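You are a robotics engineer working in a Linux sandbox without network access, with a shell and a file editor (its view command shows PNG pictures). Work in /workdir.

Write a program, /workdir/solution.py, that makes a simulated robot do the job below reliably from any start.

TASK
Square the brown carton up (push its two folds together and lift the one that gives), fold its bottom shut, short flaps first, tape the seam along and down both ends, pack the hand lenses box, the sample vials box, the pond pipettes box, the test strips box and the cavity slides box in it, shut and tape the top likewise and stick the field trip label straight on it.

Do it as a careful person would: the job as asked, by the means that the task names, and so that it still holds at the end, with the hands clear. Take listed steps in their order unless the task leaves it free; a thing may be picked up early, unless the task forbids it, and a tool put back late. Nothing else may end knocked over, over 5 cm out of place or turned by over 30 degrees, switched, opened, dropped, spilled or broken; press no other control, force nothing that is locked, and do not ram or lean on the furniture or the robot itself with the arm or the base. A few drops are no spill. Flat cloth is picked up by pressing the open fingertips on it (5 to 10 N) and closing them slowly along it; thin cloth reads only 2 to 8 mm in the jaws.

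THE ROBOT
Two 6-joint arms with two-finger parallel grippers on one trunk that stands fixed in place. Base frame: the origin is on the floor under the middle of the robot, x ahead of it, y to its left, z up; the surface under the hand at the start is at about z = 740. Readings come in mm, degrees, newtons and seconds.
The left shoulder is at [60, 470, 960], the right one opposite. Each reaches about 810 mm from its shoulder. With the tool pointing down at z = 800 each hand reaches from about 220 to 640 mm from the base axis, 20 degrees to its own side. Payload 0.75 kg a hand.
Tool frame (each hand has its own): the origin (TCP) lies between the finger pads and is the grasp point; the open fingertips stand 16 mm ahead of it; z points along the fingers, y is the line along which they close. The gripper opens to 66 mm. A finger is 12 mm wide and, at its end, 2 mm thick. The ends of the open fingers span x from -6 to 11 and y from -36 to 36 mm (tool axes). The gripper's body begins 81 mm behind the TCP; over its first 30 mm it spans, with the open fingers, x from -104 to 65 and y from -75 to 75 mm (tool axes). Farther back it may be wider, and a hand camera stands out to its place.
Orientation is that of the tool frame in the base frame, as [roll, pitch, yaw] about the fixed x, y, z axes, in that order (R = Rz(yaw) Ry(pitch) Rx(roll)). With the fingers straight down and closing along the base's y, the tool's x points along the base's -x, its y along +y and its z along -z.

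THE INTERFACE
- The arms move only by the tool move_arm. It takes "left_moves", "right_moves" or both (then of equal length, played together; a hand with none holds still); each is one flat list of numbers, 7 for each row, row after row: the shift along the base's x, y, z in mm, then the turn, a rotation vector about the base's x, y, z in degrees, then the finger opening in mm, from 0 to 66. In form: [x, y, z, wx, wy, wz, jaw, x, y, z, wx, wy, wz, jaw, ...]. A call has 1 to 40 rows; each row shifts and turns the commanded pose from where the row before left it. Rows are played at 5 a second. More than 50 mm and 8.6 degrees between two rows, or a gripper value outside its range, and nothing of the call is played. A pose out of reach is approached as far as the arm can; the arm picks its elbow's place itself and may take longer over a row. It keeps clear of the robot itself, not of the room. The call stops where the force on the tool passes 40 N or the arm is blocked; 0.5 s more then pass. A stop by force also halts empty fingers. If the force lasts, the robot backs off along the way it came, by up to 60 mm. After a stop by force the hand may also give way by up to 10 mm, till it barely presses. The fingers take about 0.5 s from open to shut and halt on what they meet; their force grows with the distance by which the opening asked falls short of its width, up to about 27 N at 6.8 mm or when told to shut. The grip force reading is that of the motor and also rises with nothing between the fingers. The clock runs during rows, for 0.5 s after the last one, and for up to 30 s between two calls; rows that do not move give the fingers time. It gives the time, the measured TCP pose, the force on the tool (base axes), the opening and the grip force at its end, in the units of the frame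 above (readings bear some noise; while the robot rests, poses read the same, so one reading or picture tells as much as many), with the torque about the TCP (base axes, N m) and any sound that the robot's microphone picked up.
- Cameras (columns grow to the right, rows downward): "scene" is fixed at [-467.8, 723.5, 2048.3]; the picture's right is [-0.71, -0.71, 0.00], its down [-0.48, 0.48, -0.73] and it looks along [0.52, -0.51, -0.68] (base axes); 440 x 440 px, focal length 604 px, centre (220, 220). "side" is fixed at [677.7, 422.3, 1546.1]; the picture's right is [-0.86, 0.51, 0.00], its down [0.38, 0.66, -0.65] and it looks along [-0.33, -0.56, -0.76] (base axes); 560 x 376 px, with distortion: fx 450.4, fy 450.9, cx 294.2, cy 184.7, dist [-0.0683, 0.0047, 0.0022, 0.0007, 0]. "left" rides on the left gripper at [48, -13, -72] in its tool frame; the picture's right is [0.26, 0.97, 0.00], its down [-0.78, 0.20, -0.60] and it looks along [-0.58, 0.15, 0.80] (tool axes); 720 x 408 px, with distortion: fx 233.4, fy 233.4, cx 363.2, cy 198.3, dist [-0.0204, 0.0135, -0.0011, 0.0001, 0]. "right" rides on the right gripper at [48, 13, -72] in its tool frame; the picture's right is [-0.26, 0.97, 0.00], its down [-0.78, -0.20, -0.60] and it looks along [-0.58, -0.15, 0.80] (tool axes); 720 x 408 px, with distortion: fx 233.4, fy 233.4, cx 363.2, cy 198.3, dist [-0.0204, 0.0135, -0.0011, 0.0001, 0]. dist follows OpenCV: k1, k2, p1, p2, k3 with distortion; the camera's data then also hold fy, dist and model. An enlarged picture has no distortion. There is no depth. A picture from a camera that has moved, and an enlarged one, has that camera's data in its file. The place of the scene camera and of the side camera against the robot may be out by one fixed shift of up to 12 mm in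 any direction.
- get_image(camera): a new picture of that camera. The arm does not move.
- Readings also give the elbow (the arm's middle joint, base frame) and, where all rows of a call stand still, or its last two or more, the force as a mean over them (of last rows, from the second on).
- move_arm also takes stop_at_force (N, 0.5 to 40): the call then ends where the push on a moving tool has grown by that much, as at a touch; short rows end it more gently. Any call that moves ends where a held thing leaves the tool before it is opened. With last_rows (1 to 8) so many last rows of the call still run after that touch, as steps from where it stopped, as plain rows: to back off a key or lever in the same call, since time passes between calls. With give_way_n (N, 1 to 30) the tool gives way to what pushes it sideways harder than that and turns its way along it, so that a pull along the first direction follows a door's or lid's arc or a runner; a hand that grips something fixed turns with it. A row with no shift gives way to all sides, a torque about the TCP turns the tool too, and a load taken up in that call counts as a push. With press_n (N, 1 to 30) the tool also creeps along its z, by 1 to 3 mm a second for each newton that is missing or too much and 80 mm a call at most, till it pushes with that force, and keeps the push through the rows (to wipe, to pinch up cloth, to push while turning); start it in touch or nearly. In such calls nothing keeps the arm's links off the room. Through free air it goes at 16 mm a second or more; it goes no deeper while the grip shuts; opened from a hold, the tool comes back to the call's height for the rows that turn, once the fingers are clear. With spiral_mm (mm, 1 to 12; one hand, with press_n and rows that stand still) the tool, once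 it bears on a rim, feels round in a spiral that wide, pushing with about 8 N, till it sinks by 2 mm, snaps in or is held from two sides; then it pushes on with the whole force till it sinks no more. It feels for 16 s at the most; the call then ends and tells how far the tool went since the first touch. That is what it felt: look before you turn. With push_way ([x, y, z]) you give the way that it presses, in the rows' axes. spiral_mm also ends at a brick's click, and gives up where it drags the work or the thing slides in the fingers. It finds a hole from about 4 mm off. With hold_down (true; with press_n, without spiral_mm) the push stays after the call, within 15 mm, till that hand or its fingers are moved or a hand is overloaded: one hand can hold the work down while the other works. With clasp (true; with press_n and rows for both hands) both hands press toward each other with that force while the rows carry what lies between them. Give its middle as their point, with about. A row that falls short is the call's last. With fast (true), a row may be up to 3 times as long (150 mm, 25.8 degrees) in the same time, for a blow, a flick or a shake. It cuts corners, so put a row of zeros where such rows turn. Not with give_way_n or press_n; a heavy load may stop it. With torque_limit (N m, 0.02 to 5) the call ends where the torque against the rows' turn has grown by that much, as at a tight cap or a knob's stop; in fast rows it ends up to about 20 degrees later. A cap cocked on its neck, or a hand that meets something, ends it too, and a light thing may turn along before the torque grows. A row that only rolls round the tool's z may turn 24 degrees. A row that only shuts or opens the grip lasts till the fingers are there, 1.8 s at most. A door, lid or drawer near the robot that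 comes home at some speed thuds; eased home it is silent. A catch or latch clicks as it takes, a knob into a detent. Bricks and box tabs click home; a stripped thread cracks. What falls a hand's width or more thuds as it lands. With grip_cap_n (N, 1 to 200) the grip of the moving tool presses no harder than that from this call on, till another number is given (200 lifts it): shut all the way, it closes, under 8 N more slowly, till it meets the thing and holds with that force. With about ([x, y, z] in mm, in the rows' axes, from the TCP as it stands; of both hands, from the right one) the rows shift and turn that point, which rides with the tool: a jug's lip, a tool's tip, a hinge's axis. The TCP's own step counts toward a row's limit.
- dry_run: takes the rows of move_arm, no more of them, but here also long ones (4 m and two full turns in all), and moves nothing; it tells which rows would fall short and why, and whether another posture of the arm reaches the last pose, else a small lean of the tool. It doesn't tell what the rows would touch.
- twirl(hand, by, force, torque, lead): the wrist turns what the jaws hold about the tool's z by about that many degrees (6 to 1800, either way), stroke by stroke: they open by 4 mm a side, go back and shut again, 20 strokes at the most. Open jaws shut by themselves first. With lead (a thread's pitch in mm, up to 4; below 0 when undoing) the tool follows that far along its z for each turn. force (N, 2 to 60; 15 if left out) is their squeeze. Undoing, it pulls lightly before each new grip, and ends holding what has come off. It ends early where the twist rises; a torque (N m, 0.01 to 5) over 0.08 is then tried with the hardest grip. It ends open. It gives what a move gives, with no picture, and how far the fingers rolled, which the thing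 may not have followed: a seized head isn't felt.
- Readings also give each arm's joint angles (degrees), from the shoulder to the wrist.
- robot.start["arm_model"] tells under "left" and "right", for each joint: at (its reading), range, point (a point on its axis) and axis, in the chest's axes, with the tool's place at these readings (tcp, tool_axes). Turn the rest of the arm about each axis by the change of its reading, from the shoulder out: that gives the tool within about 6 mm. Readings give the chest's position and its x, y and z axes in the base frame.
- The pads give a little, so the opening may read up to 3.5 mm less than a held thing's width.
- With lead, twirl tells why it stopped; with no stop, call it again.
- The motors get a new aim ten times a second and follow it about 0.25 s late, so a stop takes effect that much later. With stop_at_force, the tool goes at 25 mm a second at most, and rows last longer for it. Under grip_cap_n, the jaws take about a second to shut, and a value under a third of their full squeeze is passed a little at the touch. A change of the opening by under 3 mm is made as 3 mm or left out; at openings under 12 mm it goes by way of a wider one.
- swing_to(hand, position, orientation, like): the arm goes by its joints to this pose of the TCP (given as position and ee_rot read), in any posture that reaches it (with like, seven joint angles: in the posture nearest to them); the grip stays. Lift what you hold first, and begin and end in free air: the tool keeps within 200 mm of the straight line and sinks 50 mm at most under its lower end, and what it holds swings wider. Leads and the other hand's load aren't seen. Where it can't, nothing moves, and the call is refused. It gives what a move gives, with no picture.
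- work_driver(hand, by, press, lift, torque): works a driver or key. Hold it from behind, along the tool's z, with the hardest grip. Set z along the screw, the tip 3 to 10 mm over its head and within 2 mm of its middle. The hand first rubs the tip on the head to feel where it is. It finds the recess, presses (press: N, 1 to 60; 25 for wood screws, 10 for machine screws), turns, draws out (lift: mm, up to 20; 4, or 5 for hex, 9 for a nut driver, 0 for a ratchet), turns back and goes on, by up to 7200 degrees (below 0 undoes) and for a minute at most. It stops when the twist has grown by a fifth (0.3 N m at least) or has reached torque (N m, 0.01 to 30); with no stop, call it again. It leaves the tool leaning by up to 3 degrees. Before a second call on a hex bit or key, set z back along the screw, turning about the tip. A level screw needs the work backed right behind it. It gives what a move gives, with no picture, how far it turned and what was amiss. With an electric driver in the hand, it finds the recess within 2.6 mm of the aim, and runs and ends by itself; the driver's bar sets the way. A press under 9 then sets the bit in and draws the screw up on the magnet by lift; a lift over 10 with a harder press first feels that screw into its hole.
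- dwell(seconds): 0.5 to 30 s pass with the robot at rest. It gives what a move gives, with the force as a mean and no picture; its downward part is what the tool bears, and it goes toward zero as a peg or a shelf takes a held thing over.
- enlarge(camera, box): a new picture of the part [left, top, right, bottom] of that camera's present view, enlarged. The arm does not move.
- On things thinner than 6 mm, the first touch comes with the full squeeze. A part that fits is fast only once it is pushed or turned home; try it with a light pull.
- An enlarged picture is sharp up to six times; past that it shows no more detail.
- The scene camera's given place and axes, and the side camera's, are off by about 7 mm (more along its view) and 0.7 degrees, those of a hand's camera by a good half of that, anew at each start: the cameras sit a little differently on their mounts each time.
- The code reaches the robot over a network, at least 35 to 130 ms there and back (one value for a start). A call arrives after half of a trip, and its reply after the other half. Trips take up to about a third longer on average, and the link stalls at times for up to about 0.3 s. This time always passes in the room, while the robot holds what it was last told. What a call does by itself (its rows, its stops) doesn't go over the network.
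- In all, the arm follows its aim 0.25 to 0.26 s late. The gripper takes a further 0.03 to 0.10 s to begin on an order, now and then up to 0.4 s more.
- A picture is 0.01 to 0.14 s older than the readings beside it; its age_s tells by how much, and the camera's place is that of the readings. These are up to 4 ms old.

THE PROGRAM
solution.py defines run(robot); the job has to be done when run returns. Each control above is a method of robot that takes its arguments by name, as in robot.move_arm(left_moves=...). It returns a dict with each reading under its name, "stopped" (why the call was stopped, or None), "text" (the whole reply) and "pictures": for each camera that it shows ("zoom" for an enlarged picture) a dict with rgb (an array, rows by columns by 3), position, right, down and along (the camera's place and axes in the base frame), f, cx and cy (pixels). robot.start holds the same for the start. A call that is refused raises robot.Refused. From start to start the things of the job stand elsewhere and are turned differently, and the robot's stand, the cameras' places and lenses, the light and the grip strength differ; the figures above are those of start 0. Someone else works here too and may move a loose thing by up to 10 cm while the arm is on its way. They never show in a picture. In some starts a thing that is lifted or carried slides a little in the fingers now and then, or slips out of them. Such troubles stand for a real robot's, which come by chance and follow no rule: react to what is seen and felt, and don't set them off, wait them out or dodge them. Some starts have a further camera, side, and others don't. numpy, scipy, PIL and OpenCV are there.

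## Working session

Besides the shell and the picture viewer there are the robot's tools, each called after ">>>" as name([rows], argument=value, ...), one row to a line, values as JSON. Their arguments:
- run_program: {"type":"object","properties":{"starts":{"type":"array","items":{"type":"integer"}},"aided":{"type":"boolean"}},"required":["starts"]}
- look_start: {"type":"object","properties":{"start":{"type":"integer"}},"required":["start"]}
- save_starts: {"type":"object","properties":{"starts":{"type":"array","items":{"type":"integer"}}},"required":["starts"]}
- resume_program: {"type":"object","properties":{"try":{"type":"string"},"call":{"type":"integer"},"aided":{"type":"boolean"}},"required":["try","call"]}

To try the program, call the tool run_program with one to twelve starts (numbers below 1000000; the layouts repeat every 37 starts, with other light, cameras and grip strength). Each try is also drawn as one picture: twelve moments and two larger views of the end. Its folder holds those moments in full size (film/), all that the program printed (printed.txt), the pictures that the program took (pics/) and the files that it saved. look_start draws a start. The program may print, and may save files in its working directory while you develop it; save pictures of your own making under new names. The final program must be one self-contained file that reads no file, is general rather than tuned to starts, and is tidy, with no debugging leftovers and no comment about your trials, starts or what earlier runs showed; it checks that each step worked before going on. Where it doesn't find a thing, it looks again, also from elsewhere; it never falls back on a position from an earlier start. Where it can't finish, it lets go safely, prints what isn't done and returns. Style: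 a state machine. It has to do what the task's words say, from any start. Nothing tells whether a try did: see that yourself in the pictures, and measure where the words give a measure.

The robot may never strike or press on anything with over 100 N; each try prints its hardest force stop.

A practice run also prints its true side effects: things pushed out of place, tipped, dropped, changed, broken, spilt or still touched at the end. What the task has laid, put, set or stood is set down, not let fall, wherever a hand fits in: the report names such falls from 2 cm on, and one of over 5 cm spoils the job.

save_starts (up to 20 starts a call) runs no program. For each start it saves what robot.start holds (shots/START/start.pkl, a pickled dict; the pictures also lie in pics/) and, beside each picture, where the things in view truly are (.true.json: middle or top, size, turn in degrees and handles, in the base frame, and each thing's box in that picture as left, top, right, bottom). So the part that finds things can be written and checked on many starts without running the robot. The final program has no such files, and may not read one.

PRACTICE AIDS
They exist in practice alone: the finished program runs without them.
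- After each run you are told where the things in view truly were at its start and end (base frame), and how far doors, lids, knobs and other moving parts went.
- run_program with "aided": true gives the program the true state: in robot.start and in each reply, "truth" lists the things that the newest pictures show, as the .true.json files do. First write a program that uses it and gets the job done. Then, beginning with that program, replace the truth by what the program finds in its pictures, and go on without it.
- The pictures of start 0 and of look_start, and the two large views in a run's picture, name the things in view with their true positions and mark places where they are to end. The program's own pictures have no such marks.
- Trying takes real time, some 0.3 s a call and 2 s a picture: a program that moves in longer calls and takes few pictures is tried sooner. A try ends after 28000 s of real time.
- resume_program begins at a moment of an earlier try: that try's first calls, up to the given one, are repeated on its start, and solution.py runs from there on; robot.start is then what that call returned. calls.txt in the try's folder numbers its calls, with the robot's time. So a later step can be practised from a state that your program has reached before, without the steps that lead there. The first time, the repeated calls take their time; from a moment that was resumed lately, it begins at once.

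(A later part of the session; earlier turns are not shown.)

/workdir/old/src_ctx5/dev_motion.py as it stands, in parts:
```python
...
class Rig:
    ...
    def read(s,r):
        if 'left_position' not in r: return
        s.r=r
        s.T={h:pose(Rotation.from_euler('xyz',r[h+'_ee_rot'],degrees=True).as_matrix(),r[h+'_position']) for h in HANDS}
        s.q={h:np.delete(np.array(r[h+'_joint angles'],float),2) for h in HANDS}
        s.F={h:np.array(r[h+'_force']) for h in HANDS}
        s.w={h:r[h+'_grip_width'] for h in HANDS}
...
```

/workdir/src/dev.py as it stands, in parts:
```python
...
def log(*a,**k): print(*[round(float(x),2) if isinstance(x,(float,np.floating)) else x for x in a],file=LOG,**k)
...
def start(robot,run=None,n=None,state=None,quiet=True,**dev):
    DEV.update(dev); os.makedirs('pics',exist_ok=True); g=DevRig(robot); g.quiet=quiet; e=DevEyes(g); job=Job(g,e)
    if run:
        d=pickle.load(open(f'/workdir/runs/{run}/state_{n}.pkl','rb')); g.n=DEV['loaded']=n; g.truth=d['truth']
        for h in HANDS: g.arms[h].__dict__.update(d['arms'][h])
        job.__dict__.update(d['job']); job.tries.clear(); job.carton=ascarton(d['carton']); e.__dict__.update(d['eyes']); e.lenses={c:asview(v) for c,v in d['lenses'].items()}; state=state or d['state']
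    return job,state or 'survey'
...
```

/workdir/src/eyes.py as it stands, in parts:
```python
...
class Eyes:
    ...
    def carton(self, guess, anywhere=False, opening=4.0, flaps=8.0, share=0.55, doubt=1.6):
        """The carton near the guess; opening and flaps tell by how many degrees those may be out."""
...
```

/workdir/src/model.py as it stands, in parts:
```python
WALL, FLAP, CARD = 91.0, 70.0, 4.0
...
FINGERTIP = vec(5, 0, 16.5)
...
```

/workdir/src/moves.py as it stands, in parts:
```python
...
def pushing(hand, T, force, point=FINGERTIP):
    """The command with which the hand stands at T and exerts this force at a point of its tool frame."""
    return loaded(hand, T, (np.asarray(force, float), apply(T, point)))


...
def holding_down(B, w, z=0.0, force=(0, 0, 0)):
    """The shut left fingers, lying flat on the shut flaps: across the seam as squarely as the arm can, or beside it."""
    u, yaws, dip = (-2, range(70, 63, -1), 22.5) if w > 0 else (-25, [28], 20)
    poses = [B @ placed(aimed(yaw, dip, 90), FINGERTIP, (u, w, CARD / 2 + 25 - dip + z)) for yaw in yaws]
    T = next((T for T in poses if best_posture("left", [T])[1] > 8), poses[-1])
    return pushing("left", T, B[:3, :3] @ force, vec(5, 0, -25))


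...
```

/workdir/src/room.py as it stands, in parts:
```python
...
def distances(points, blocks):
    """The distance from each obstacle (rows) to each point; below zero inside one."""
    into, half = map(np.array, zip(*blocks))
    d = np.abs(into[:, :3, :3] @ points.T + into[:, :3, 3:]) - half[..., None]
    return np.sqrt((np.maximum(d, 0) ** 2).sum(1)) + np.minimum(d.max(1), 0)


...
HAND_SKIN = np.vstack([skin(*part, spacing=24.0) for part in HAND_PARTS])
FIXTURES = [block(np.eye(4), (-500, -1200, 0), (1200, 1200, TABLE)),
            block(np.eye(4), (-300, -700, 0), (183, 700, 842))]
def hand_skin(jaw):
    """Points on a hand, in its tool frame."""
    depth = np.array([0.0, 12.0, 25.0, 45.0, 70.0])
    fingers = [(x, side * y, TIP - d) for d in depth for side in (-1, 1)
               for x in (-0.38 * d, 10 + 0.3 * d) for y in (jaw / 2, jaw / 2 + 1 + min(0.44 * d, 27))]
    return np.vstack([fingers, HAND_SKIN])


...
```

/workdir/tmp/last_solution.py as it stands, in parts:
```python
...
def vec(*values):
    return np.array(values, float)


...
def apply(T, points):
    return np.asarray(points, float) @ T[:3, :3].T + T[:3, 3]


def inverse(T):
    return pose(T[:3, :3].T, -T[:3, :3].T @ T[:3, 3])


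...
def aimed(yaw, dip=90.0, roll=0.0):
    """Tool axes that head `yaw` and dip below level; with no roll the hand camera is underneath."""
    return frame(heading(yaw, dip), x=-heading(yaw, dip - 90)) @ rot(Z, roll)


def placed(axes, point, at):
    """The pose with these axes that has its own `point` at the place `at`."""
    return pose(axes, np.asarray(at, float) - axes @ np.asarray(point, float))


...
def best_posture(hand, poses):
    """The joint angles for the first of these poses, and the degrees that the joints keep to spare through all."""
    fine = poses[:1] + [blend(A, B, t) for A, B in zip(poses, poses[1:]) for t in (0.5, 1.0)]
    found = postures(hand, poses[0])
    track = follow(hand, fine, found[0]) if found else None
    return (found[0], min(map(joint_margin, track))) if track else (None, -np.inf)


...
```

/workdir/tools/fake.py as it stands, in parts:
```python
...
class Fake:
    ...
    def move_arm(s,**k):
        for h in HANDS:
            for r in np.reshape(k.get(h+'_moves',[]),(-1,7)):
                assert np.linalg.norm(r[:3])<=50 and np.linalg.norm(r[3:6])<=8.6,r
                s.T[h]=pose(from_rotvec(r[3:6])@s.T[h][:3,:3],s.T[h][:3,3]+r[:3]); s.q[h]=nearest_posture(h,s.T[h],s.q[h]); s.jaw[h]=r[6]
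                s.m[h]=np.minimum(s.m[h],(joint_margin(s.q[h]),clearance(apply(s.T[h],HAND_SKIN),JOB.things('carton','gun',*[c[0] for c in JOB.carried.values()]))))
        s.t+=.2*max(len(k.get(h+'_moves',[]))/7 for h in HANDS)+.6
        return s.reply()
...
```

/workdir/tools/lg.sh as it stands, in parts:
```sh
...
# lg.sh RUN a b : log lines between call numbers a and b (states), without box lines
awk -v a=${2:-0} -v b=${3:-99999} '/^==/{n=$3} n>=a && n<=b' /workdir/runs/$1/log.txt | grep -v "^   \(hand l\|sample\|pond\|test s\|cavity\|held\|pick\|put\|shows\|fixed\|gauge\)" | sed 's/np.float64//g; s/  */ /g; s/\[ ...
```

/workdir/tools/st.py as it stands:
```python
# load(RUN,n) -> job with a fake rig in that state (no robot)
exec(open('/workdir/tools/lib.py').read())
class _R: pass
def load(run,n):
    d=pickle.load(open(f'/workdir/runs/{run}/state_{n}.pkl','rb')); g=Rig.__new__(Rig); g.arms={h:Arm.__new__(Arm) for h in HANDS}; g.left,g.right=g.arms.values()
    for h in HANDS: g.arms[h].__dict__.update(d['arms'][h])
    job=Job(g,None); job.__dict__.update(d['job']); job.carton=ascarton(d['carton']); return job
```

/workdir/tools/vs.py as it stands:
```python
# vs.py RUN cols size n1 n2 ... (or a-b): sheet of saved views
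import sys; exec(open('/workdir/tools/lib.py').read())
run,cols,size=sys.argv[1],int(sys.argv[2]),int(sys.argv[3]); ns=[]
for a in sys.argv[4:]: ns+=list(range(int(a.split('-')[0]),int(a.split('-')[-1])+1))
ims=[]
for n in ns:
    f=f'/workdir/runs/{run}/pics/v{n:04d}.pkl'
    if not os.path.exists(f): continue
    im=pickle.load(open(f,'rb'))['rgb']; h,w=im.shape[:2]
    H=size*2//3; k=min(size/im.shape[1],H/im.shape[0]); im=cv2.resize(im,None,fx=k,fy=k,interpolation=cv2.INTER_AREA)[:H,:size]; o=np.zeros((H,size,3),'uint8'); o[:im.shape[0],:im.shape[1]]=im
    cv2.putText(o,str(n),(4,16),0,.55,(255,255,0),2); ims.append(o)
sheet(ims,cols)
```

```bash
cd /workdir; cat src/rig.py; sed -n 60,188p src/kin.py
```

```text
HANDS = ("left", "right")
OPEN, SHUT = 66.0, 0.0
TIP = 16.0
TABLE = 740.0
LONGEST_ROW = 47.0, 8.2
FRICTION = vec(0.14, 0.75, 0.35, 0.22, 0.2, 0.17)


class Trouble(Exception):
    """A step has not worked."""


class Arm:
    """One arm: what its motors read, and where it truly is once its offsets are known."""

    def __init__(self, hand, reply):
        self.hand = hand
        self.offsets = np.zeros(6)
        self.mount = np.eye(4)
        self.jaw = OPEN
        self.update(reply)
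        self.restart()

    def update(self, reply):
        turn = Rotation.from_euler("xyz", reply[self.hand + "_ee_rot"], degrees=True).as_matrix()
        self.read = pose(turn, reply[self.hand + "_position"])
        rough = np.delete(np.array(reply[self.hand + "_joint angles"], float), 2)
        fine = nearest_posture(self.hand, self.read, rough)
        self.read_joints = fine if fine is not None and np.abs(fine - rough).max() < 0.3 else rough
        self.force = np.array(reply[self.hand + "_force"], float)
        self.width = reply[self.hand + "_grip_width"]
        self.squeeze = reply[self.hand + "_gripper_force"]

    def restart(self):
        """Takes the place where the arm stands as its command."""
        self.lead = np.zeros(6)
        self.aim = self.read_joints.copy()
        self.sent = self.aim - sag(self.hand, self.aim)
        self.told = forward(self.hand, self.sent)[0]

    def row_to(self, q):
        """The row that takes the command to these joint angles, rounded as the robot rounds it."""
        T = forward(self.hand, q)[0]
        shift, turn = (T - self.told)[:3, 3].round(1), rotvec(T[:3, :3] @ self.told[:3, :3].T).round(2)
        self.sent, self.told = q, pose(from_rotvec(turn) @ self.told[:3, :3], self.told[:3, 3] + shift)
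        return [*shift.tolist(), *turn.tolist(), self.jaw]

    @property
    def joints(self):
        return self.read_joints + self.offsets

    @property
    def pose(self):
        return forward(self.hand, self.joints)[0]

    @property
    def goal_joints(self):
        return self.aim + self.offsets

    @property
    def goal(self):
        return forward(self.hand, self.goal_joints)[0]


class Rig:
    """The robot, moved in true poses."""

    def __init__(self, robot):
        self.robot = robot
        self.arms = {hand: Arm(hand, robot.start) for hand in HANDS}
        self.left, self.right = self.arms["left"], self.arms["right"]
        self.sounds = []

    def call(self, name, **arguments):
        try:
            reply = getattr(self.robot, name)(**arguments)
        except self.robot.Refused as refusal:
            raise Trouble(f"a call was refused: {refusal}") from None
        if "left_position" in reply:
            for arm in self.arms.values():
                arm.update(reply)
        self.sounds += re.findall("[a-z]+", str(reply.get("heard", "")))
        return reply

    def play(self, tracks, **options):
        """Plays lists of joint angles, as the motors count them."""
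        arms, rows = [self.arms[hand] for hand in tracks], []
        last = np.array([arm.sent for arm in arms])
        for ends in map(np.array, zip(*tracks.values())):
            gaps = [gap(forward(hand, a)[0], forward(hand, b)[0]) for hand, a, b in zip(tracks, last, ends)]
            rows += list(np.linspace(last, ends, 2 + int(np.max(np.array(gaps) / LONGEST_ROW)))[1:])
            last = ends
        for first in range(0, len(rows), 40):
            moves = {hand + "_moves": [] for hand in tracks}
            for row in rows[first:first + 40]:
                for arm, q in zip(arms, row):
                    moves[arm.hand + "_moves"] += arm.row_to(q)
            reply = self.call("move_arm", **moves, **options)
            why = reply["stopped"] or next((str(v) for key, v in reply.items() if "out of reach" in key), None)
            if why:
                for arm in arms:
                    arm.restart()
                raise Trouble(f"a move fell short: {why}")

    def drive(self, tracks, hold=0, **options):
        """Plays lists of true joint angles, each joint commanded ahead by what its friction costs."""
        sent = {}
        for hand, track in tracks.items():
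            arm, rows = self.arms[hand], []
            last = arm.goal_joints
            for q in track + [track[-1]] * hold:
                arm.lead = np.clip(arm.lead + 2 * (q - last), -FRICTION, FRICTION)
                arm.aim, last = q - arm.offsets, q
                rows.append(arm.aim - sag(hand, q) + arm.lead)
            sent[hand] = rows
        self.play(sent, **options)

    def renew(self, hand):
        """Gives a hand in free air its command anew, since a stop leaves that known only roughly."""
        arm = self.arms[hand]
        angles = Rotation.from_matrix(arm.told[:3, :3]).as_euler("xyz", degrees=True)
        self.call("swing_to", hand=hand, position=arm.told[:3, 3].tolist(), orientation=angles.tolist(),
                  like=np.insert(arm.sent, 2, 0).tolist())

    def move(self, left=None, right=None, step=30.0, turn=6.0, jaw=None, hold=0, **options):
        """Straight moves through a pose or a list of poses for each hand, in steps of so many mm and degrees a row."""
        paths = {hand: [p] if isinstance(p, np.ndarray) else list(p)
                 for hand, p in zip(HANDS, (left, right)) if p is not None}
        for hand, opening in (jaw or {}).items():
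            self.arms[hand].jaw = float(opening)
            paths.setdefault(hand, [self.arms[hand].goal])
        tracks = {hand: [self.arms[hand].goal_joints] for hand in paths}
        at = {hand: self.arms[hand].goal for hand in paths}
        for leg in range(max(len(path) for path in paths.values())):
            to = {hand: path[min(leg, len(path) - 1)] for hand, path in paths.items()}
            gaps = np.array([gap(at[hand], to[hand]) for hand in paths]) / (step, turn)
            count = max(1, int(np.ceil(gaps.max() - 1e-6)))
            for hand, track in tracks.items():
                for k in range(1, count + 1):
                    q = nearest_posture(hand, blend(at[hand], to[hand], k / count), track[-1])
                    if q is None or np.any(q < JOINT_LOW - 3) or np.any(q > JOINT_HIGH + 3):
                        raise Trouble(f"the {hand} arm cannot reach {to[hand][:3, 3].round()}")
                    track.append(q)
            at = to
        self.drive({hand: track[1:] for hand, track in tracks.items()}, hold, **options)

    def sweep(self, ways, hold=0):
        """Moves arms by their joints through lists of true postures."""
        tracks = {hand: [self.arms[hand].goal_joints] for hand in ways}
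        for ends in zip(*ways.values()):
            count = 1.0
            for (hand, track), end in zip(tracks.items(), ends):
                poses = [forward(hand, q)[0] for q in np.linspace(track[-1], end, 13)]
                gaps = np.array([gap(A, B) for A, B in zip(poses, poses[1:])]) / (38.0, 6.5)
                count = max(count, 12 * gaps.max(), np.abs(end - track[-1]).max() / 9.0)
            for track, end in zip(tracks.values(), ends):
                track += list(np.linspace(track[-1], end, int(np.ceil(count)) + 1)[1:])
        self.drive({hand: track[1:] for hand, track in tracks.items()}, hold)

    def settle(self, *hands, tries=2, within=1.0):
        """Works off what the hands still lack of their goals."""
        for _ in range(tries):
            tracks = {}
            for hand in hands:
                arm = self.arms[hand]
                if gap(arm.pose, arm.goal)[0] > within:
                    lack = np.clip(arm.goal_joints - arm.joints, -1.5, 1.5)
                    arm.lead = arm.lead + lack
                    tracks[hand] = [arm.sent + lack]
            if not tracks:
                return
            self.play(tracks)

    def grip(self, hand, opening, rows=3, **options):
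        arm = self.arms[hand]
        arm.jaw = float(opening)
        self.play({hand: [arm.sent] * rows}, **options)
        return arm.width

    def look(self, camera, box=None):
        if box is None:
            picture = self.call("get_image", camera=camera)["pictures"][camera]
        else:
            picture = self.call("enlarge", camera=camera, box=[int(v) for v in box])["pictures"]["zoom"]
        return View(picture, self.arms.get(camera))


def wrap(degrees, period=360.0):
    return (degrees + period / 2) % period - period / 2


def forward(hand, q):
    """Tool pose, elbow and wrist for six joint angles."""
    s = SIDE[hand]
    R = rot(Z, s * q[0]) @ rot(Y, q[1])
    elbow = SHOULDER[hand] + R @ UPPER_ARM
    R = R @ rot(Y, q[2])
    wrist = elbow + R[:, 2] * FOREARM
    R = R @ rot(Z, s * q[3]) @ rot(Y, q[4]) @ rot(Z, s * q[5])
    return pose(R, wrist + R[:, 2] * HAND), elbow, wrist


def postures(hand, T):
    """The joint angles, elbow up, that give this tool pose, whatever the joints' ranges."""
    s = SIDE[hand]
    w = T[:3, 3] - T[:3, 2] * HAND - SHOULDER[hand]
    upper, span = np.linalg.norm(UPPER_ARM), np.linalg.norm(w)
    c = (span ** 2 - upper ** 2 - FOREARM ** 2) / (2 * upper * FOREARM)
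    if abs(c) >= 1:
        return []
    bend = np.arccos(c)
    offset = np.arctan2(UPPER_ARM[0], UPPER_ARM[2])
    lean = np.arctan2(np.hypot(w[0], w[1]), w[2]) - np.arctan2(FOREARM * np.sin(bend), upper + FOREARM * c)
    q0, q1, q2 = np.degrees([np.arctan2(w[1], w[0]), lean - offset, bend + offset])
    M = (rot(Z, q0) @ rot(Y, q1 + q2)).T @ T[:3, :3]
    found = []
    for k in (1, -1):
        q4 = np.degrees(np.arctan2(k * np.hypot(M[0, 2], M[1, 2]), M[2, 2]))
        q3 = np.degrees(np.arctan2(k * M[1, 2], k * M[0, 2]))
        q5 = np.degrees(np.arctan2(k * M[2, 1], -k * M[2, 0]))
        found.append(vec(s * q0, q1, q2, s * q3, q4, s * q5))
    return found


def joint_margin(q):
    return min(np.min(q - JOINT_LOW), np.min(JOINT_HIGH - q), q[2] - 26.0, q[4] - 6.0)


def nearest_posture(hand, T, like):
    """The joint angles for T that go on from the angles `like`, or None if T is too far."""
    found = [like + wrap(q - like) for q in postures(hand, T)]
    return min(found, key=lambda q: np.abs(q - like).sum()) if found else None


def blend(A, B, t):
    turn = from_rotvec(rotvec(B[:3, :3] @ A[:3, :3].T) * t)
    return pose(turn @ A[:3, :3], A[:3, 3] * (1 - t) + B[:3, 3] * t)


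def gap(A, B):
    """Distance (mm) and angle (degrees) between two poses."""
    return np.linalg.norm(B[:3, 3] - A[:3, 3]), np.linalg.norm(rotvec(B[:3, :3] @ A[:3, :3].T))


def shifted(T, by):
    return pose(T[:3, :3], T[:3, 3] + by)


def aimed(yaw, dip=90.0, roll=0.0):
    """Tool axes that head `yaw` and dip below level; with no roll the hand camera is underneath."""
    return frame(heading(yaw, dip), x=-heading(yaw, dip - 90)) @ rot(Z, roll)


def placed(axes, point, at):
    """The pose with these axes that has its own `point` at the place `at`."""
    return pose(axes, np.asarray(at, float) - axes @ np.asarray(point, float))


def yaw_of(T):
    return np.degrees(np.arctan2(T[1, 0], T[0, 0]))


def bearing(hand, point):
    """The heading from a shoulder to a point."""
    x, y = point[:2] - SHOULDER[hand][:2]
    return np.degrees(np.arctan2(y, x))


def follow(hand, poses, q):
    """Joint angles through a list of poses, going on from q; None if one is too far."""
    track = []
    for T in poses:
        q = nearest_posture(hand, T, q)
        if q is None:
            return None
        track.append(q)
    return track


def best_posture(hand, poses):
    """The joint angles for the first of these poses, and the degrees that the joints keep to spare through all."""
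    fine = poses[:1] + [blend(A, B, t) for A, B in zip(poses, poses[1:]) for t in (0.5, 1.0)]
    found = postures(hand, poses[0])
    track = follow(hand, fine, found[0]) if found else None
    return (found[0], min(map(joint_margin, track))) if track else (None, -np.inf)


def sag(hand, q):
    """How far each joint hangs below its command under the arm's own weight (degrees)."""
    T, elbow, wrist = forward(hand, q)
    s, top = SIDE[hand], SHOULDER[hand]
    across, forearm = rot(Z, s * q[0])[:, 1], unit(wrist - elbow)
    masses = [(0.8, top + 0.7 * (elbow - top)), (0.73, elbow + 187 * forearm), (0.67, wrist + 82 * T[:3, 2])]

    def torque(axis, point, first):
        return sum(axis @ np.cross(at - point, -0.00981 * mass * Z) for mass, at in masses[first:])

    pitch = rot(forearm, s * q[3]) @ across
    return vec(0, 0.13 * torque(across, top, 0), 0.14 * torque(across, elbow, 1),
               0.7 * torque(s * forearm, wrist, 2), 0.2 * torque(pitch, wrist, 2), 0)


GIVE = vec(0.72, 0.21, 0.18, 0.7, 0.3, 1.0)


def loaded(hand, T, *pushes):
    """The pose to command so that the soft arm stands at T while it exerts these forces, each at its point."""
    found = postures(hand, T)
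    if not found:
        return T
    q = found[0]
    nudged = [forward(hand, q + d)[0] @ inverse(T) for d in np.eye(6) * 0.01]
    torques = sum(np.array([np.dot(apply(N, point) - point, force) for N in nudged]) for force, point in pushes)
    return forward(hand, q + GIVE * np.degrees(torques) / 10)[0]
```

```bash
cd /workdir; cat > tmp/k1.py <<'E'
exec(open('/workdir/tools/st.py').read())
def cl(T):
    P=apply(T,hand_skin(0)); d=distances(P,FIXTURES[1:])[0]; k=d.argmin(); return round(d[k],1),hand_skin(0)[k].round(),P[k].round()
for run,n in (('116_start2',1013),('116_start2',1093),('116_start2',1173),('116_start0',None),('116_start31',None),('116_start35',897)):
    if n is None:
        n=[int(l.split()[2]) for l in open(f'/workdir/runs/{run}/log.txt') if l.startswith('== tape_seam')][-1]
    j=load(run,n); B=j.carton.rim; print(run,n,B[:3,3],j.carton.yaw,cl(holding_down(B,-48,0,-12*Z)),cl(holding_down(B,-48,0)))
j=load('116_start2',1013); B=j.carton.rim
for yaw in (28,22,16,10):
  for dip in (20,22.5):
    for roll in (90,-90):
      T=B@placed(aimed(yaw,dip,roll),FINGERTIP,(-25,-48,CARD/2+25-dip)); C=pushing('left',T,-12*Z,vec(5,0,-25)); print(yaw,dip,roll,cl(C),best_posture('left',[C])[1].round(),apply(inverse(B)@T,HAND_SKIN)[:,1].max().round())
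E
python3 tmp/k1.py; cat tmp/r4.py | head -30
```

```text
116_start2 1013 [ 347.3 -151.2  834. ] -91.82221261606907 (np.float64(-6.3), array([-110.,  -25.,  -92.]), array([145., -69., 836.])) (np.float64(12.6), array([-73., -25., -92.]), array([181., -60., 855.]))
116_start2 1093 [ 343.6 -150.5  834. ] -93.83741894969076 (np.float64(-5.9), array([-110.,  -25.,  -92.]), array([145., -62., 836.])) (np.float64(12.6), array([-110.,  -25.,  -92.]), array([147., -69., 855.]))
116_start2 1173 [ 341.6 -145.8  834. ] -94.42038497617534 (np.float64(-5.5), array([-110.,  -25.,  -92.]), array([143., -55., 836.])) (np.float64(12.6), array([-110.,  -25.,  -92.]), array([146., -62., 855.]))
116_start0 745 [ 338.  -146.3  834. ] -91.16453124286787 (np.float64(-5.9), array([-110.,  -25.,  -92.]), array([136., -67., 836.])) (np.float64(9.5), array([ -35.,  -70., -105.]), array([192., -15., 817.]))
116_start31 704 [ 345.4 -150.3  834. ] -93.44625286964015 (np.float64(-6.0), array([-110.,  -25.,  -92.]), array([146., -63., 836.])) (np.float64(12.6), array([-110.,  -25.,  -92.]), array([148., -70., 855.]))
116_start35 897 [ 352.8 -146.7  834. ] -92.93579124454698 (np.float64(-6.0), array([-110.,  -25.,  -92.]), array([152., -61., 836.])) (np.float64(12.6), array([-110.,  -25.,  -92.]), array([155., -68., 855.]))
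28 20 90 (np.float64(-6.3), array([-110.,  -25.,  -92.]), array([145., -69., 836.])) 8.0 -23.0
28 20 -90 (np.float64(13.6), array([ 65.,  30., -85.]), array([197., -49., 828.])) 5.0 10.0
28 22.5 90 (np.float64(-4.0), array([-110.,  -25.,  -92.]), array([146., -70., 838.])) 9.0 -22.0
28 22.5 -90 (np.float64(13.8), array([ 65.,  30., -85.]), array([197., -49., 830.])) 6.0 11.0
22 20 90 (np.float64(-5.9), array([-92., -25., -92.]), array([168., -47., 836.])) -1.0 -15.0
22 20 -90 (np.float64(21.2), array([ 65.,  30., -85.]), array([204., -39., 829.])) 1.0 24.0
22 22.5 90 (np.float64(-3.6), array([-92., -25., -92.]), array([169., -48., 838.])) -1.0 -14.0
22 22.5 -90 (np.float64(21.4), array([ 65.,  30., -85.]), array([204., -39., 831.])) 2.0 25.0
16 20 90 (np.float64(-5.5), array([-92., -25., -92.]), array([176., -34., 837.])) 15.0 -7.0
16 20 -90 (np.float64(29.9), array([ 65.,  30., -85.]), array([213., -30., 829.])) 18.0 37.0
16 22.5 90 (np.float64(-3.2), array([-92., -25., -92.]), array([177., -35., 839.])) 17.0 -6.0
16 22.5 -90 (np.float64(30.0), array([ 65.,  30., -85.]), array([213., -30., 831.])) 20.0 38.0
10 20 90 (np.float64(-4.9), array([-110.,  -25.,  -92.]), array([167., -25., 837.])) 26.0 1.0
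10 20 -90 (np.float64(39.4), array([ 65.,  30., -85.]), array([222., -22., 829.])) 25.0 49.0
10 22.5 90 (np.float64(-2.7), array([-110.,  -25.,  -92.]), array([168., -26., 839.])) 23.0 1.0
10 22.5 -90 (np.float64(39.6), array([ 65.,  30., -85.]), array([223., -22., 831.])) 23.0 50.0
exec(open('/workdir/tools/st.py').read())
end, top = ROLLER_END, ROLLER_TOP
PATH=[(0,70,55),(-90,60,55),(-end-25,25,64),(-end-22,-20,78),(-end,-46,83),(-end,-6,78),(-91,top+8,75),(-90,top,75)]
FINE=np.vstack([skin(*p,spacing=10) for p in GUN_PARTS])
for stance,x,y,cy in (('bottom up',322,-162,-90),('bottom up',301,-174,-84),('bottom up',364,-182,-84),('upright',352,-158,-90),('upright',352,-152,-90),('upright',352,-158,-94),('upright',366,-175,-84),('upright',335,-150,-96),('upright',380,-180,-80)):
    B=Carton(stance,x,y,cy).rim; T=holding_down(B,12); q,sp=best_posture('left',[holding_down(B,24,60),holding_down(B,24,25),holding_down(B,12,0,-19*Z)]); s='%4.0f'%max(sp,-99)
    yaw=np.degrees(np.arctan2(*(B[:3,:3].T@T[:3,2])[1::-1]))
    q=postures('left',T)[0]; bl=arm_blocks('left',q,0); cs=[]
    for k,st in enumerate(PATH):
        G=gun_on_seam(shifted(B,B[:3,1]*25*(k<2)),*st); qr=postures('right',G@inverse(gun_in_hand(23,0,0,3,4)))[0]
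        cs.append(min(clearance(apply(G,FINE),bl),clearance(arm_skin('right',qr,hand_skin(22)),bl)))
    print(stance,x,y,cy,'yaw %.0f'%yaw,s,np.round(cs),'wrist',forward('left',q)[2].round())
```

```bash
cd /workdir; cat tools/mk.sh; cat > solution.py <<'E'
def run(robot):
    def mv(rows):
        r=robot.move_arm(right_moves=[v for row in rows for v in (*row,0,0,0,66)])
        print(r['right_position'],r['stopped'],{k:v for k,v in r.items() if 'reach' in k or 'command' in k}); return r
    p=robot.start['right_position']
    mv([((150-p[0])/8,(-150-p[1])/8,(960-p[2])/8)]*8+[(0,0,0)])
    mv([(0,0,-10)]*5+[(0,0,0)])
    r=mv([(0,0,-15)]*8+[(0,0,0)]); print(r['text'][:900])
    mv([(0,0,0)]*2)
    mv([(0,0,25)]*2+[(0,0,0)])
    mv([(0,0,-25)]*1+[(0,0,0)])
    r=mv([(0,0,-45),(0,0,-45),(0,0,0)]); print(r['text'][:500])
    mv([(0,0,25)]*2+[(0,0,0)])
    mv([(0,0,25)]*2+[(0,0,0)])
E
```

```text
#!/bin/bash
# build dev solution.py: mk.sh 'python args for start()'  or  mk.sh exp/X.py
cd /workdir/src; cat head.py kin.py rig.py view.py room.py model.py moves.py sight.py shapes.py eyes.py worker.py job.py dev.py > ../solution.py; cd ..
if [ -f "$1" ]; then cat "$1" >> solution.py; else printf 'def run(robot):\n    play(*start(robot,%s))\n' "$1" >> solution.py; fi
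python3 -c "import ast;ast.parse(open('solution.py').read())"; python3 -m pyflakes solution.py 2>/dev/null | grep undefined
```

>>> run_program(starts=[8])

```text
start 8: the program ran to its end; ended at 12 s after 9 calls; force stops 0; side effects: none; picture: runs/117_start8/film.png
truly, at the start (base frame, mm): brown carton middle [390.0, -133.0, 743.0], turned -90.0 degrees; hand lenses box middle [283.0, 62.0, 756.0], turned -134.0 degrees; brown carton inside top [350.0, -133.0, 815.0], turned -90.0 degrees; sample vials box middle [438.0, 75.0, 757.0], turned 179.0 degrees; pond pipettes box middle [421.0, 240.0, 754.0], turned -88.0 degrees; test strips box middle [286.0, 250.0, 753.0], turned -109.0 degrees; cavity slides box middle [590.0, 115.0, 751.0], turned 120.0 degrees; field trip label middle [598.0, -108.0, 815.0], turned -90.0 degrees; brown carton back wall middle [390.0, -273.0, 752.0], turned to 178.0 degrees (shut 90.0, open 0.0); brown carton back top flap middle [471.0, -273.0, 752.0], turned to 0.0 degrees (shut 90.0, open 0.0); brown carton front top flap middle [471.0, -133.0, 743.0], turned to 0.0 degrees (shut 90.0, open 0.0); brown carton left wall middle [390.0, -98.0, 750.0], turned to 2.0 degrees (shut 90.0, open 0.0); brown carton back bottom flap middle [309.0, -273.0, 752.0], turned to 0.0 degrees (shut 90.0, open 0.0); brown carton left top flap middle [467.0, -98.0, 750.0], turned to 0.0 degrees (shut 90.0, open 0.0); brown carton front bottom flap middle [309.0, -133.0, 743.0], turned to 0.0 degrees (shut 90.0, open 0.0); brown carton left bottom flap middle [313.0, -98.0, 750.0], turned to 0.0 degrees (shut 90.0, open 0.0)
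truly, at the end (base frame, mm): brown carton middle [390.0, -133.0, 743.0], turned -90.0 degrees; hand lenses box middle [283.0, 62.0, 756.0], turned -134.0 degrees; brown carton inside top [350.0, -133.0, 815.0], turned -90.0 degrees; sample vials box middle [438.0, 75.0, 757.0], turned 179.0 degrees; pond pipettes box middle [421.0, 240.0, 754.0], turned -88.0 degrees; test strips box middle [286.0, 250.0, 753.0], turned -109.0 degrees; cavity slides box middle [590.0, 115.0, 751.0], turned 120.0 degrees; field trip label middle [598.0, -108.0, 815.0], turned -90.0 degrees; brown carton front bottom flap middle [309.0, -133.0, 743.0], turned to 0.0 degrees (shut 90.0, open 0.0); brown carton left bottom flap middle [313.0, -98.0, 750.0], turned to 0.0 degrees (shut 90.0, open 0.0); brown carton back bottom flap middle [309.0, -273.0, 752.0], turned to 0.0 degrees (shut 90.0, open 0.0); brown carton right bottom flap middle [313.0, -308.0, 746.0], turned to -0.0 degrees (shut 90.0, open 0.0); brown carton left wall middle [390.0, -98.0, 750.0], turned to 2.0 degrees (shut 90.0, open 0.0); brown carton back wall middle [390.0, -273.0, 752.0], turned to 178.0 degrees (shut 90.0, open 0.0); brown carton left top flap middle [467.0, -98.0, 750.0], turned to 0.0 degrees (shut 90.0, open 0.0); brown carton front top flap middle [471.0, -133.0, 743.0], turned to 0.0 degrees (shut 90.0, open 0.0)
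truly, parts that move: brown carton back wall turns from 90 (shut) to 0 (open) degrees: 178 at the start, 178 to 178 on the way, 178 at the end; brown carton back top flap turns from 90 (shut) to 0 (open) degrees: 0 at the start, 0 to 0 on the way, 0 at the end; brown carton front top flap turns from 90 (shut) to 0 (open) degrees: 0 at the start, 0 to 0 on the way, 0 at the end; brown carton left wall turns from 90 (shut) to 0 (open) degrees: 2 at the start, 2 to 2 on the way, 2 at the end; brown carton back bottom flap turns from 90 (shut) to 0 (open) degrees: 0 at the start, 0 to 0 on the way, 0 at the end; brown carton left top flap turns from 90 (shut) to 0 (open) degrees: 0 at the start, 0 to 0 on the way, 0 at the end; brown carton front bottom flap turns from 90 (shut) to 0 (open) degrees: 0 at the start, 0 to 0 on the way, 0 at the end; brown carton left bottom flap turns from 90 (shut) to 0 (open) degrees: 0 at the start, 0 to 0 on the way, 0 at the end
[152.7, -150.1, 963.4] None {}
[152.4, -149.8, 917.7] None {}
[152.3, -150.2, 852.7] None {'right hand out of reach, approached as far as the arm can': "row 5 (row 5: the arm would meet the robot's body; short by 12.0 mm and 0.0 degrees)"}
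time_s: 5.8
left_position: [275.7, 86.2, 1056.7]
left_ee_rot: [179.3, -0.4, 179.8]
left_force: [1.3, -3.7, 2.6]
left_torque: [0.14, 0.01, -0.01]
left_grip_width: 66.1
left_gripper_force: 0.0
left_joint angles: [60.6, 16.9, 0.0, 67.9, 0.1, 96.0, 60.4]
left_elbow: [131.0, 343.9, 1230.1]
right_position: [152.3, -150.2, 852.7]
right_ee_rot: [-179.9, 0.1, -179.9]
right_force: [0.5, 1.3, 4.0]
right_torque: [-0.25, 0.05, 0.02]
right_grip_width: 66.1
right_gripper_force: 0.1
right_joint angles: [73.9, 8.9, 0.0, 121.6, -0.1, 49.6, 73.9]
right_elbow: [89.0, -369.0, 1247.0]
right hand out of reach, approached as far as the arm can: row 5 (row 5: the arm would meet the robot's body; short by 12.0 mm and 0.0 degrees)
right joints allow a turn about the tool's z of: [100.0, -240.0]
chest position: [-0.0, -0.2, 960.0]
chest axes: [[1.0, 0.0, 0.0], [0.0, 1.0, 0.0], [0.0, 0.0, 1.0]]
[152.3, -150.3, 852.5] None {}
[150.6, -155.2, 893.5] None {}
[151.8, -151.0, 877.9] None {}
[151.7, -150.8, 852.8] None {'right hand out of reach, approached as far as the arm can': "row 1 (row 1: the arm would meet the robot's body; short by 19.0 mm and 0.0 degrees)"}
time_s: 9.7
left_position: [275.4, 86.3, 1056.6]
left_ee_rot: [179.3, -0.4, 179.8]
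left_force: [1.5, -3.4, 1.5]
left_torque: [0.15, 0.03, 0.0]
left_grip_width: 66.1
left_gripper_force: 0.2
left_joint angles: [60.6, 16.9, 0.0, 68.0, 0.1, 95.9, 60.4]
left_elbow: [131.0, 343.9, 1230.1]
right_position: [151.7, -150.8, 852.8]
right_ee_rot: [-179.9, 0.1, -179.9]
right_force: [-0.5, 1.3, 3.5]
right_torque: [-0.21, 0.04, 0.0]
right_grip_width: 66.1
right_gripper_force: 0.1
right_joint angles: [74.0, 8.7
[150.5, -155.1, 892.7] None {}
[150.8, -153.2, 942.1] None {}
```

```bash
cd /workdir; awk '/^==/{n=$3} n>=973' runs/116_start35/log.txt | sed 's/np.float64//g; s/  */ /g; s/\[ /[/g; s/(the readings are.*//; s/ l p\[.* heard/ heard/; s/ r p\[.* heard/ heard/; s/^ miss \(\[[^]]*\]\) \[[^]]*\]/ m\1/' | grep -v "^ \(hand l\|sample\|pond\|test s\|cavity\|held\|pick\|put\|shows\|red\|== f\)" | awk '/^==/{s=$2} s=="tape_left_wall"||s=="check_tape"||s=="check_flaps"||s=="bring_back"||/heard/' | cut -c1-230 | awk '/^ m/{printf "%s",$0; p=1; next} {if(p) print ""; p=0; print}' | head -100
```

```text
== tape_left_wall 995 t0
 m[0.5 -0.2 -0.6] 3 -143 -20
 hang #1000 Rscsi 223 0.50 d1.0 [17.5 -2. -0.1 11.2 -1.6]
 C #1004 LRscsi 311 0.85 d0.9 up [381.6 -146.8 -92.4 88.1] [90 90 90 90] | err [-1.6 -0.4 0.1 0.2] [90 89 90 90] 
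 m[0.5 0.3 -0.6] 1 -131 -46 m[0.6 0.4 -0.6] 1 -131 -46
1007 t1350 heard=rip
 m[-4.5 -4.6 0.2] 1 -121 -46 m[-5.1 -1.8 2.9] 1 -121 -46 m[-5.1 2.1 4.1] 1 -121 -26 m[-5.8 0.2 0.7] 1 -121 -6 m[-5.1 0.1 -1.2] 2 -121 -6 m[-4.1 0.1 -1.3] 3 -121 -6 m[-0.9 0.9 -2.9] 1 -91 22 m[0.2 0.4 -0.5] 1 -91 22 m[3. 0.2 -0.5] 1 -90 14 m[2.2 0.2 -0.4] 2 -90 14 m[0.2 0. -0.1] 3 -90 14
 hang #1020 Rscsi 224 0.54 d0.8 [18.5 -0.5 -0.6 12.2 -2.1]
 C #1024 LRscsi 291 0.80 d0.8 up [381.5 -146.8 -92.3 87.8] [90 90 90 90] | err [-1.6 -0.4 0.2 -0.1] [90 90 90 90] 
 roller -87.6 -4.24 12.53
1028 t1380 heard=snap
1050 t1413 heard=rip
1051 t1415 heard=rip
1052 t1418 heard=snap
== check_tape 1064 t0
 C #1074 scsiLRscsi 771 0.60 d0.4 up [398.6 -147.2 -91.6 87.7] [90 90 90 90] | err [2. 0.5 0.1 -0.2] [53 46 88 88] 
 tape 113 124 129 132 111 56 30 42 23 34 13 42 84 105 91 112 112 108 109 2 1 21 1 0 10
!! TROUBLE check_tape 1074 there is no tape on the left wall, the right wall
 PEEK 1075 Bt=53 Ft=46 Lb=90 Lt=88 Lw=88 Rb=90 Rt=88 Rw=88 hand[-42.9 -3. -69. ]t0 samp[26.2 -7.2 -69. ]t5 pond[-5.7 -11. -39. ]t0 test[-54.2 -30.3 -40. ]t0 cavi[39.8 -28.8 -40. ]t5
== bring_back 1090 t1475
 C #1096 LRscsi 489 0.86 d0.7 up [399.1 -147.4 -91.6 88.1] [51 47 83 96] | err [2.6 0.3 0.1 0.2] [53 46 88 88] 
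 C #1106 LRscsi 523 0.91 d0.7 up [357.1 -145.4 -92.2 87.8] [51 47 83 96] | err [2.7 -0. 0.4 -0.1] [53 46 88 88] 
== check_flaps 1126 t1538
 C #1129 Lscsi 265 0.85 d1.3 up [355.2 -145.7 -93.1 87.2] [91 93 93 87] | err [0.3 0.3 -0.5 -0.7] [90 89 90 90] 
 proud -2.24
== tape_left_wall 1150 t0
 m[-2.1 -0.2 0.9] 3 -143 -20
 hang #1155 Rscsi 238 0.54 d1.0 [18.3 -1.6 -0.3 9.8 -4.5]
 C #1159 LRscsi 314 0.86 d0.9 up [352.7 -146.4 -92.7 87.8] [90 90 90 90] | err [-2.2 -0.3 -0.1 -0.1] [90 90 90 90] 
 m[1.3 -0.9 -3. ] 2 -131 -46 m[0.2 0.4 4. ] 2 -131 -46
1162 t1575 heard=rip, snap, rip
 m[-3.7 -5.2 -0.9] 2 -121 -46
1163 t1576 heard=snap, rip
 m[-4.3 -0.7 5. ] 2 -121 -46
1164 t1578 heard=snap, rip
 m[-5. 4.4 -0.5] 2 -121 -26
1165 t1580 heard=rip
 m[-5. -3.3 0.3] 2 -121 -6 m[0.7 3.1 -3.2] 2 -91 22 m[2.2 1.1 -2. ] 2 -91 22 m[2. -0.2 -1.8] 2 -90 14 m[0.7 -0.3 -1.7] 3 -90 14
 hang #1172 Rscsi 247 0.62 d0.8 [21.4 1.1 -0.6 12.1 -4.1]
 C #1176 LRscsi 287 0.81 d0.8 up [353.3 -146.6 -92.8 87.3] [90 90 90 90] | err [-1.8 -0.4 -0.1 -0.5] [90 90 90 90] 
 roller -95.17 -12.35 13.78
1180 t1601 heard=snap
1201 t1633 heard=rip
1203 t1638 heard=snap
== check_tape 1215 t0
 C #1225 scsiLRscsi 759 0.58 d0.4 up [372.9 -146.9 -91.4 87.7] [90 90 90 90] | err [2. -0.1 0.1 -0.1] [53 45 88 88] 
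 tape 115 126 131 134 112 73 18 19 32 23 16 40 95 98 66 113 113 111 109 26 29 34 1 2 9
!! TROUBLE check_tape 1225 there is no tape on the right wall
 PEEK 1226 Bt=53 Ft=45 Lb=90 Lt=88 Lw=88 Rb=90 Rt=88 Rw=88 hand[-43.6 -2.2 -69. ]t0 samp[25.5 -6.5 -69. ]t5 pond[-7.4 -10.3 -40. ]t0 test[-53.9 -30.5 -40. ]t0 cavi[38. -27.2 -40. ]t5
== bring_back 1241 t1697
 C #1247 LRscsi 496 0.87 d0.7 up [373.6 -146.4 -91.4 87.8] [51 46 85 94] | err [2.8 0.3 0.1 0. ] [53 45 88 88] 
 C #1257 LRscsi 520 0.90 d0.7 up [353.9 -144.7 -93.2 87.6] [51 46 85 94] | err [2.7 0.3 0.3 -0.2] [53 45 88 88] 
== check_flaps 1277 t1760
 C #1280 Lscsi 262 0.84 d1.3 up [354.1 -145.6 -94.8 87.1] [91 94 92 86] | err [0.2 0.4 -0.5 -0.7] [90 89 90 90] 
 proud -2.52
== tape_left_wall 1302 t0
 m[-1.5 0.2 0.7] 3 -143 -20
 hang #1307 Rscsi 201 0.57 d1.0 [24.1 -1.9 2.1 9.1 -1.2]
 C #1311 LRscsi 320 0.84 d0.9 up [352.1 -146.1 -94.5 87.9] [90 90 90 90] | err [-1.8 -0.1 -0.3 0.1] [90 89 90 90] 
 m[0.7 -0.4 -0.8] 2 -131 -46 m[-0. -0.3 1.7] 2 -131 -46
1314 t1798 heard=rip
 m[-3.4 -5.1 0.4] 2 -121 -46 m[-3.4 -2.2 1.7] 2 -121 -46
1316 t1800 heard=snap, rip
 m[-4.1 0.9 2.7] 2 -121 -26
1317 t1803 heard=rip
 m[-4.3 0.4 -0.3] 2 -121 -6 m[0.8 3.8 -2.7] 2 -91 22 m[2. 1.1 -1.7] 2 -91 22
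1320 t1810 heard=rip
 m[1.1 1.9 -1.5] 2 -90 14
 hang #1323 Rscsi 214 0.54 d0.7 [24.9 -1.1 2. 10.8 -1. ]
 C #1327 LRscsi 289 0.81 d0.8 up [352.5 -146. -94.6 87.2] [90 90 90 90] | err [-1.4 0.1 -0.3 -0.6] [90 90 90 90] 
 roller -86.0 -5.17 13.15
1329 t1818 heard=rip
1330 t1820 heard=rip
1331 t1823 heard=rip, rip
1332 t1825 heard=rip
1333 t1828 heard=rip
1334 t1830 heard=rip
1346 t1844 heard=rip
1350 t1852 heard=rip
1351 t1854 heard=rip, snap, rip
1353 t1859 heard=snap
== check_tape 1365 t0
 C #1375 scsiLRscsi 1026 0.79 d0.4 up [355.3 -150.8 -95. 87.6] [90 90 90 90] | err [0.9 -0.4 0.2 -0.1] [90 90 90 90] 
 tape 82 78 78 77 76 75 74 74 74 75 76 76 76 63 66 68 70 65 58 29 31 32 67 69 73
```

```bash
cd /workdir; python3 tools/vs.py 116_start35 3 600 891-893 1018-1020 1321-1323
```

```text
(no output)
```

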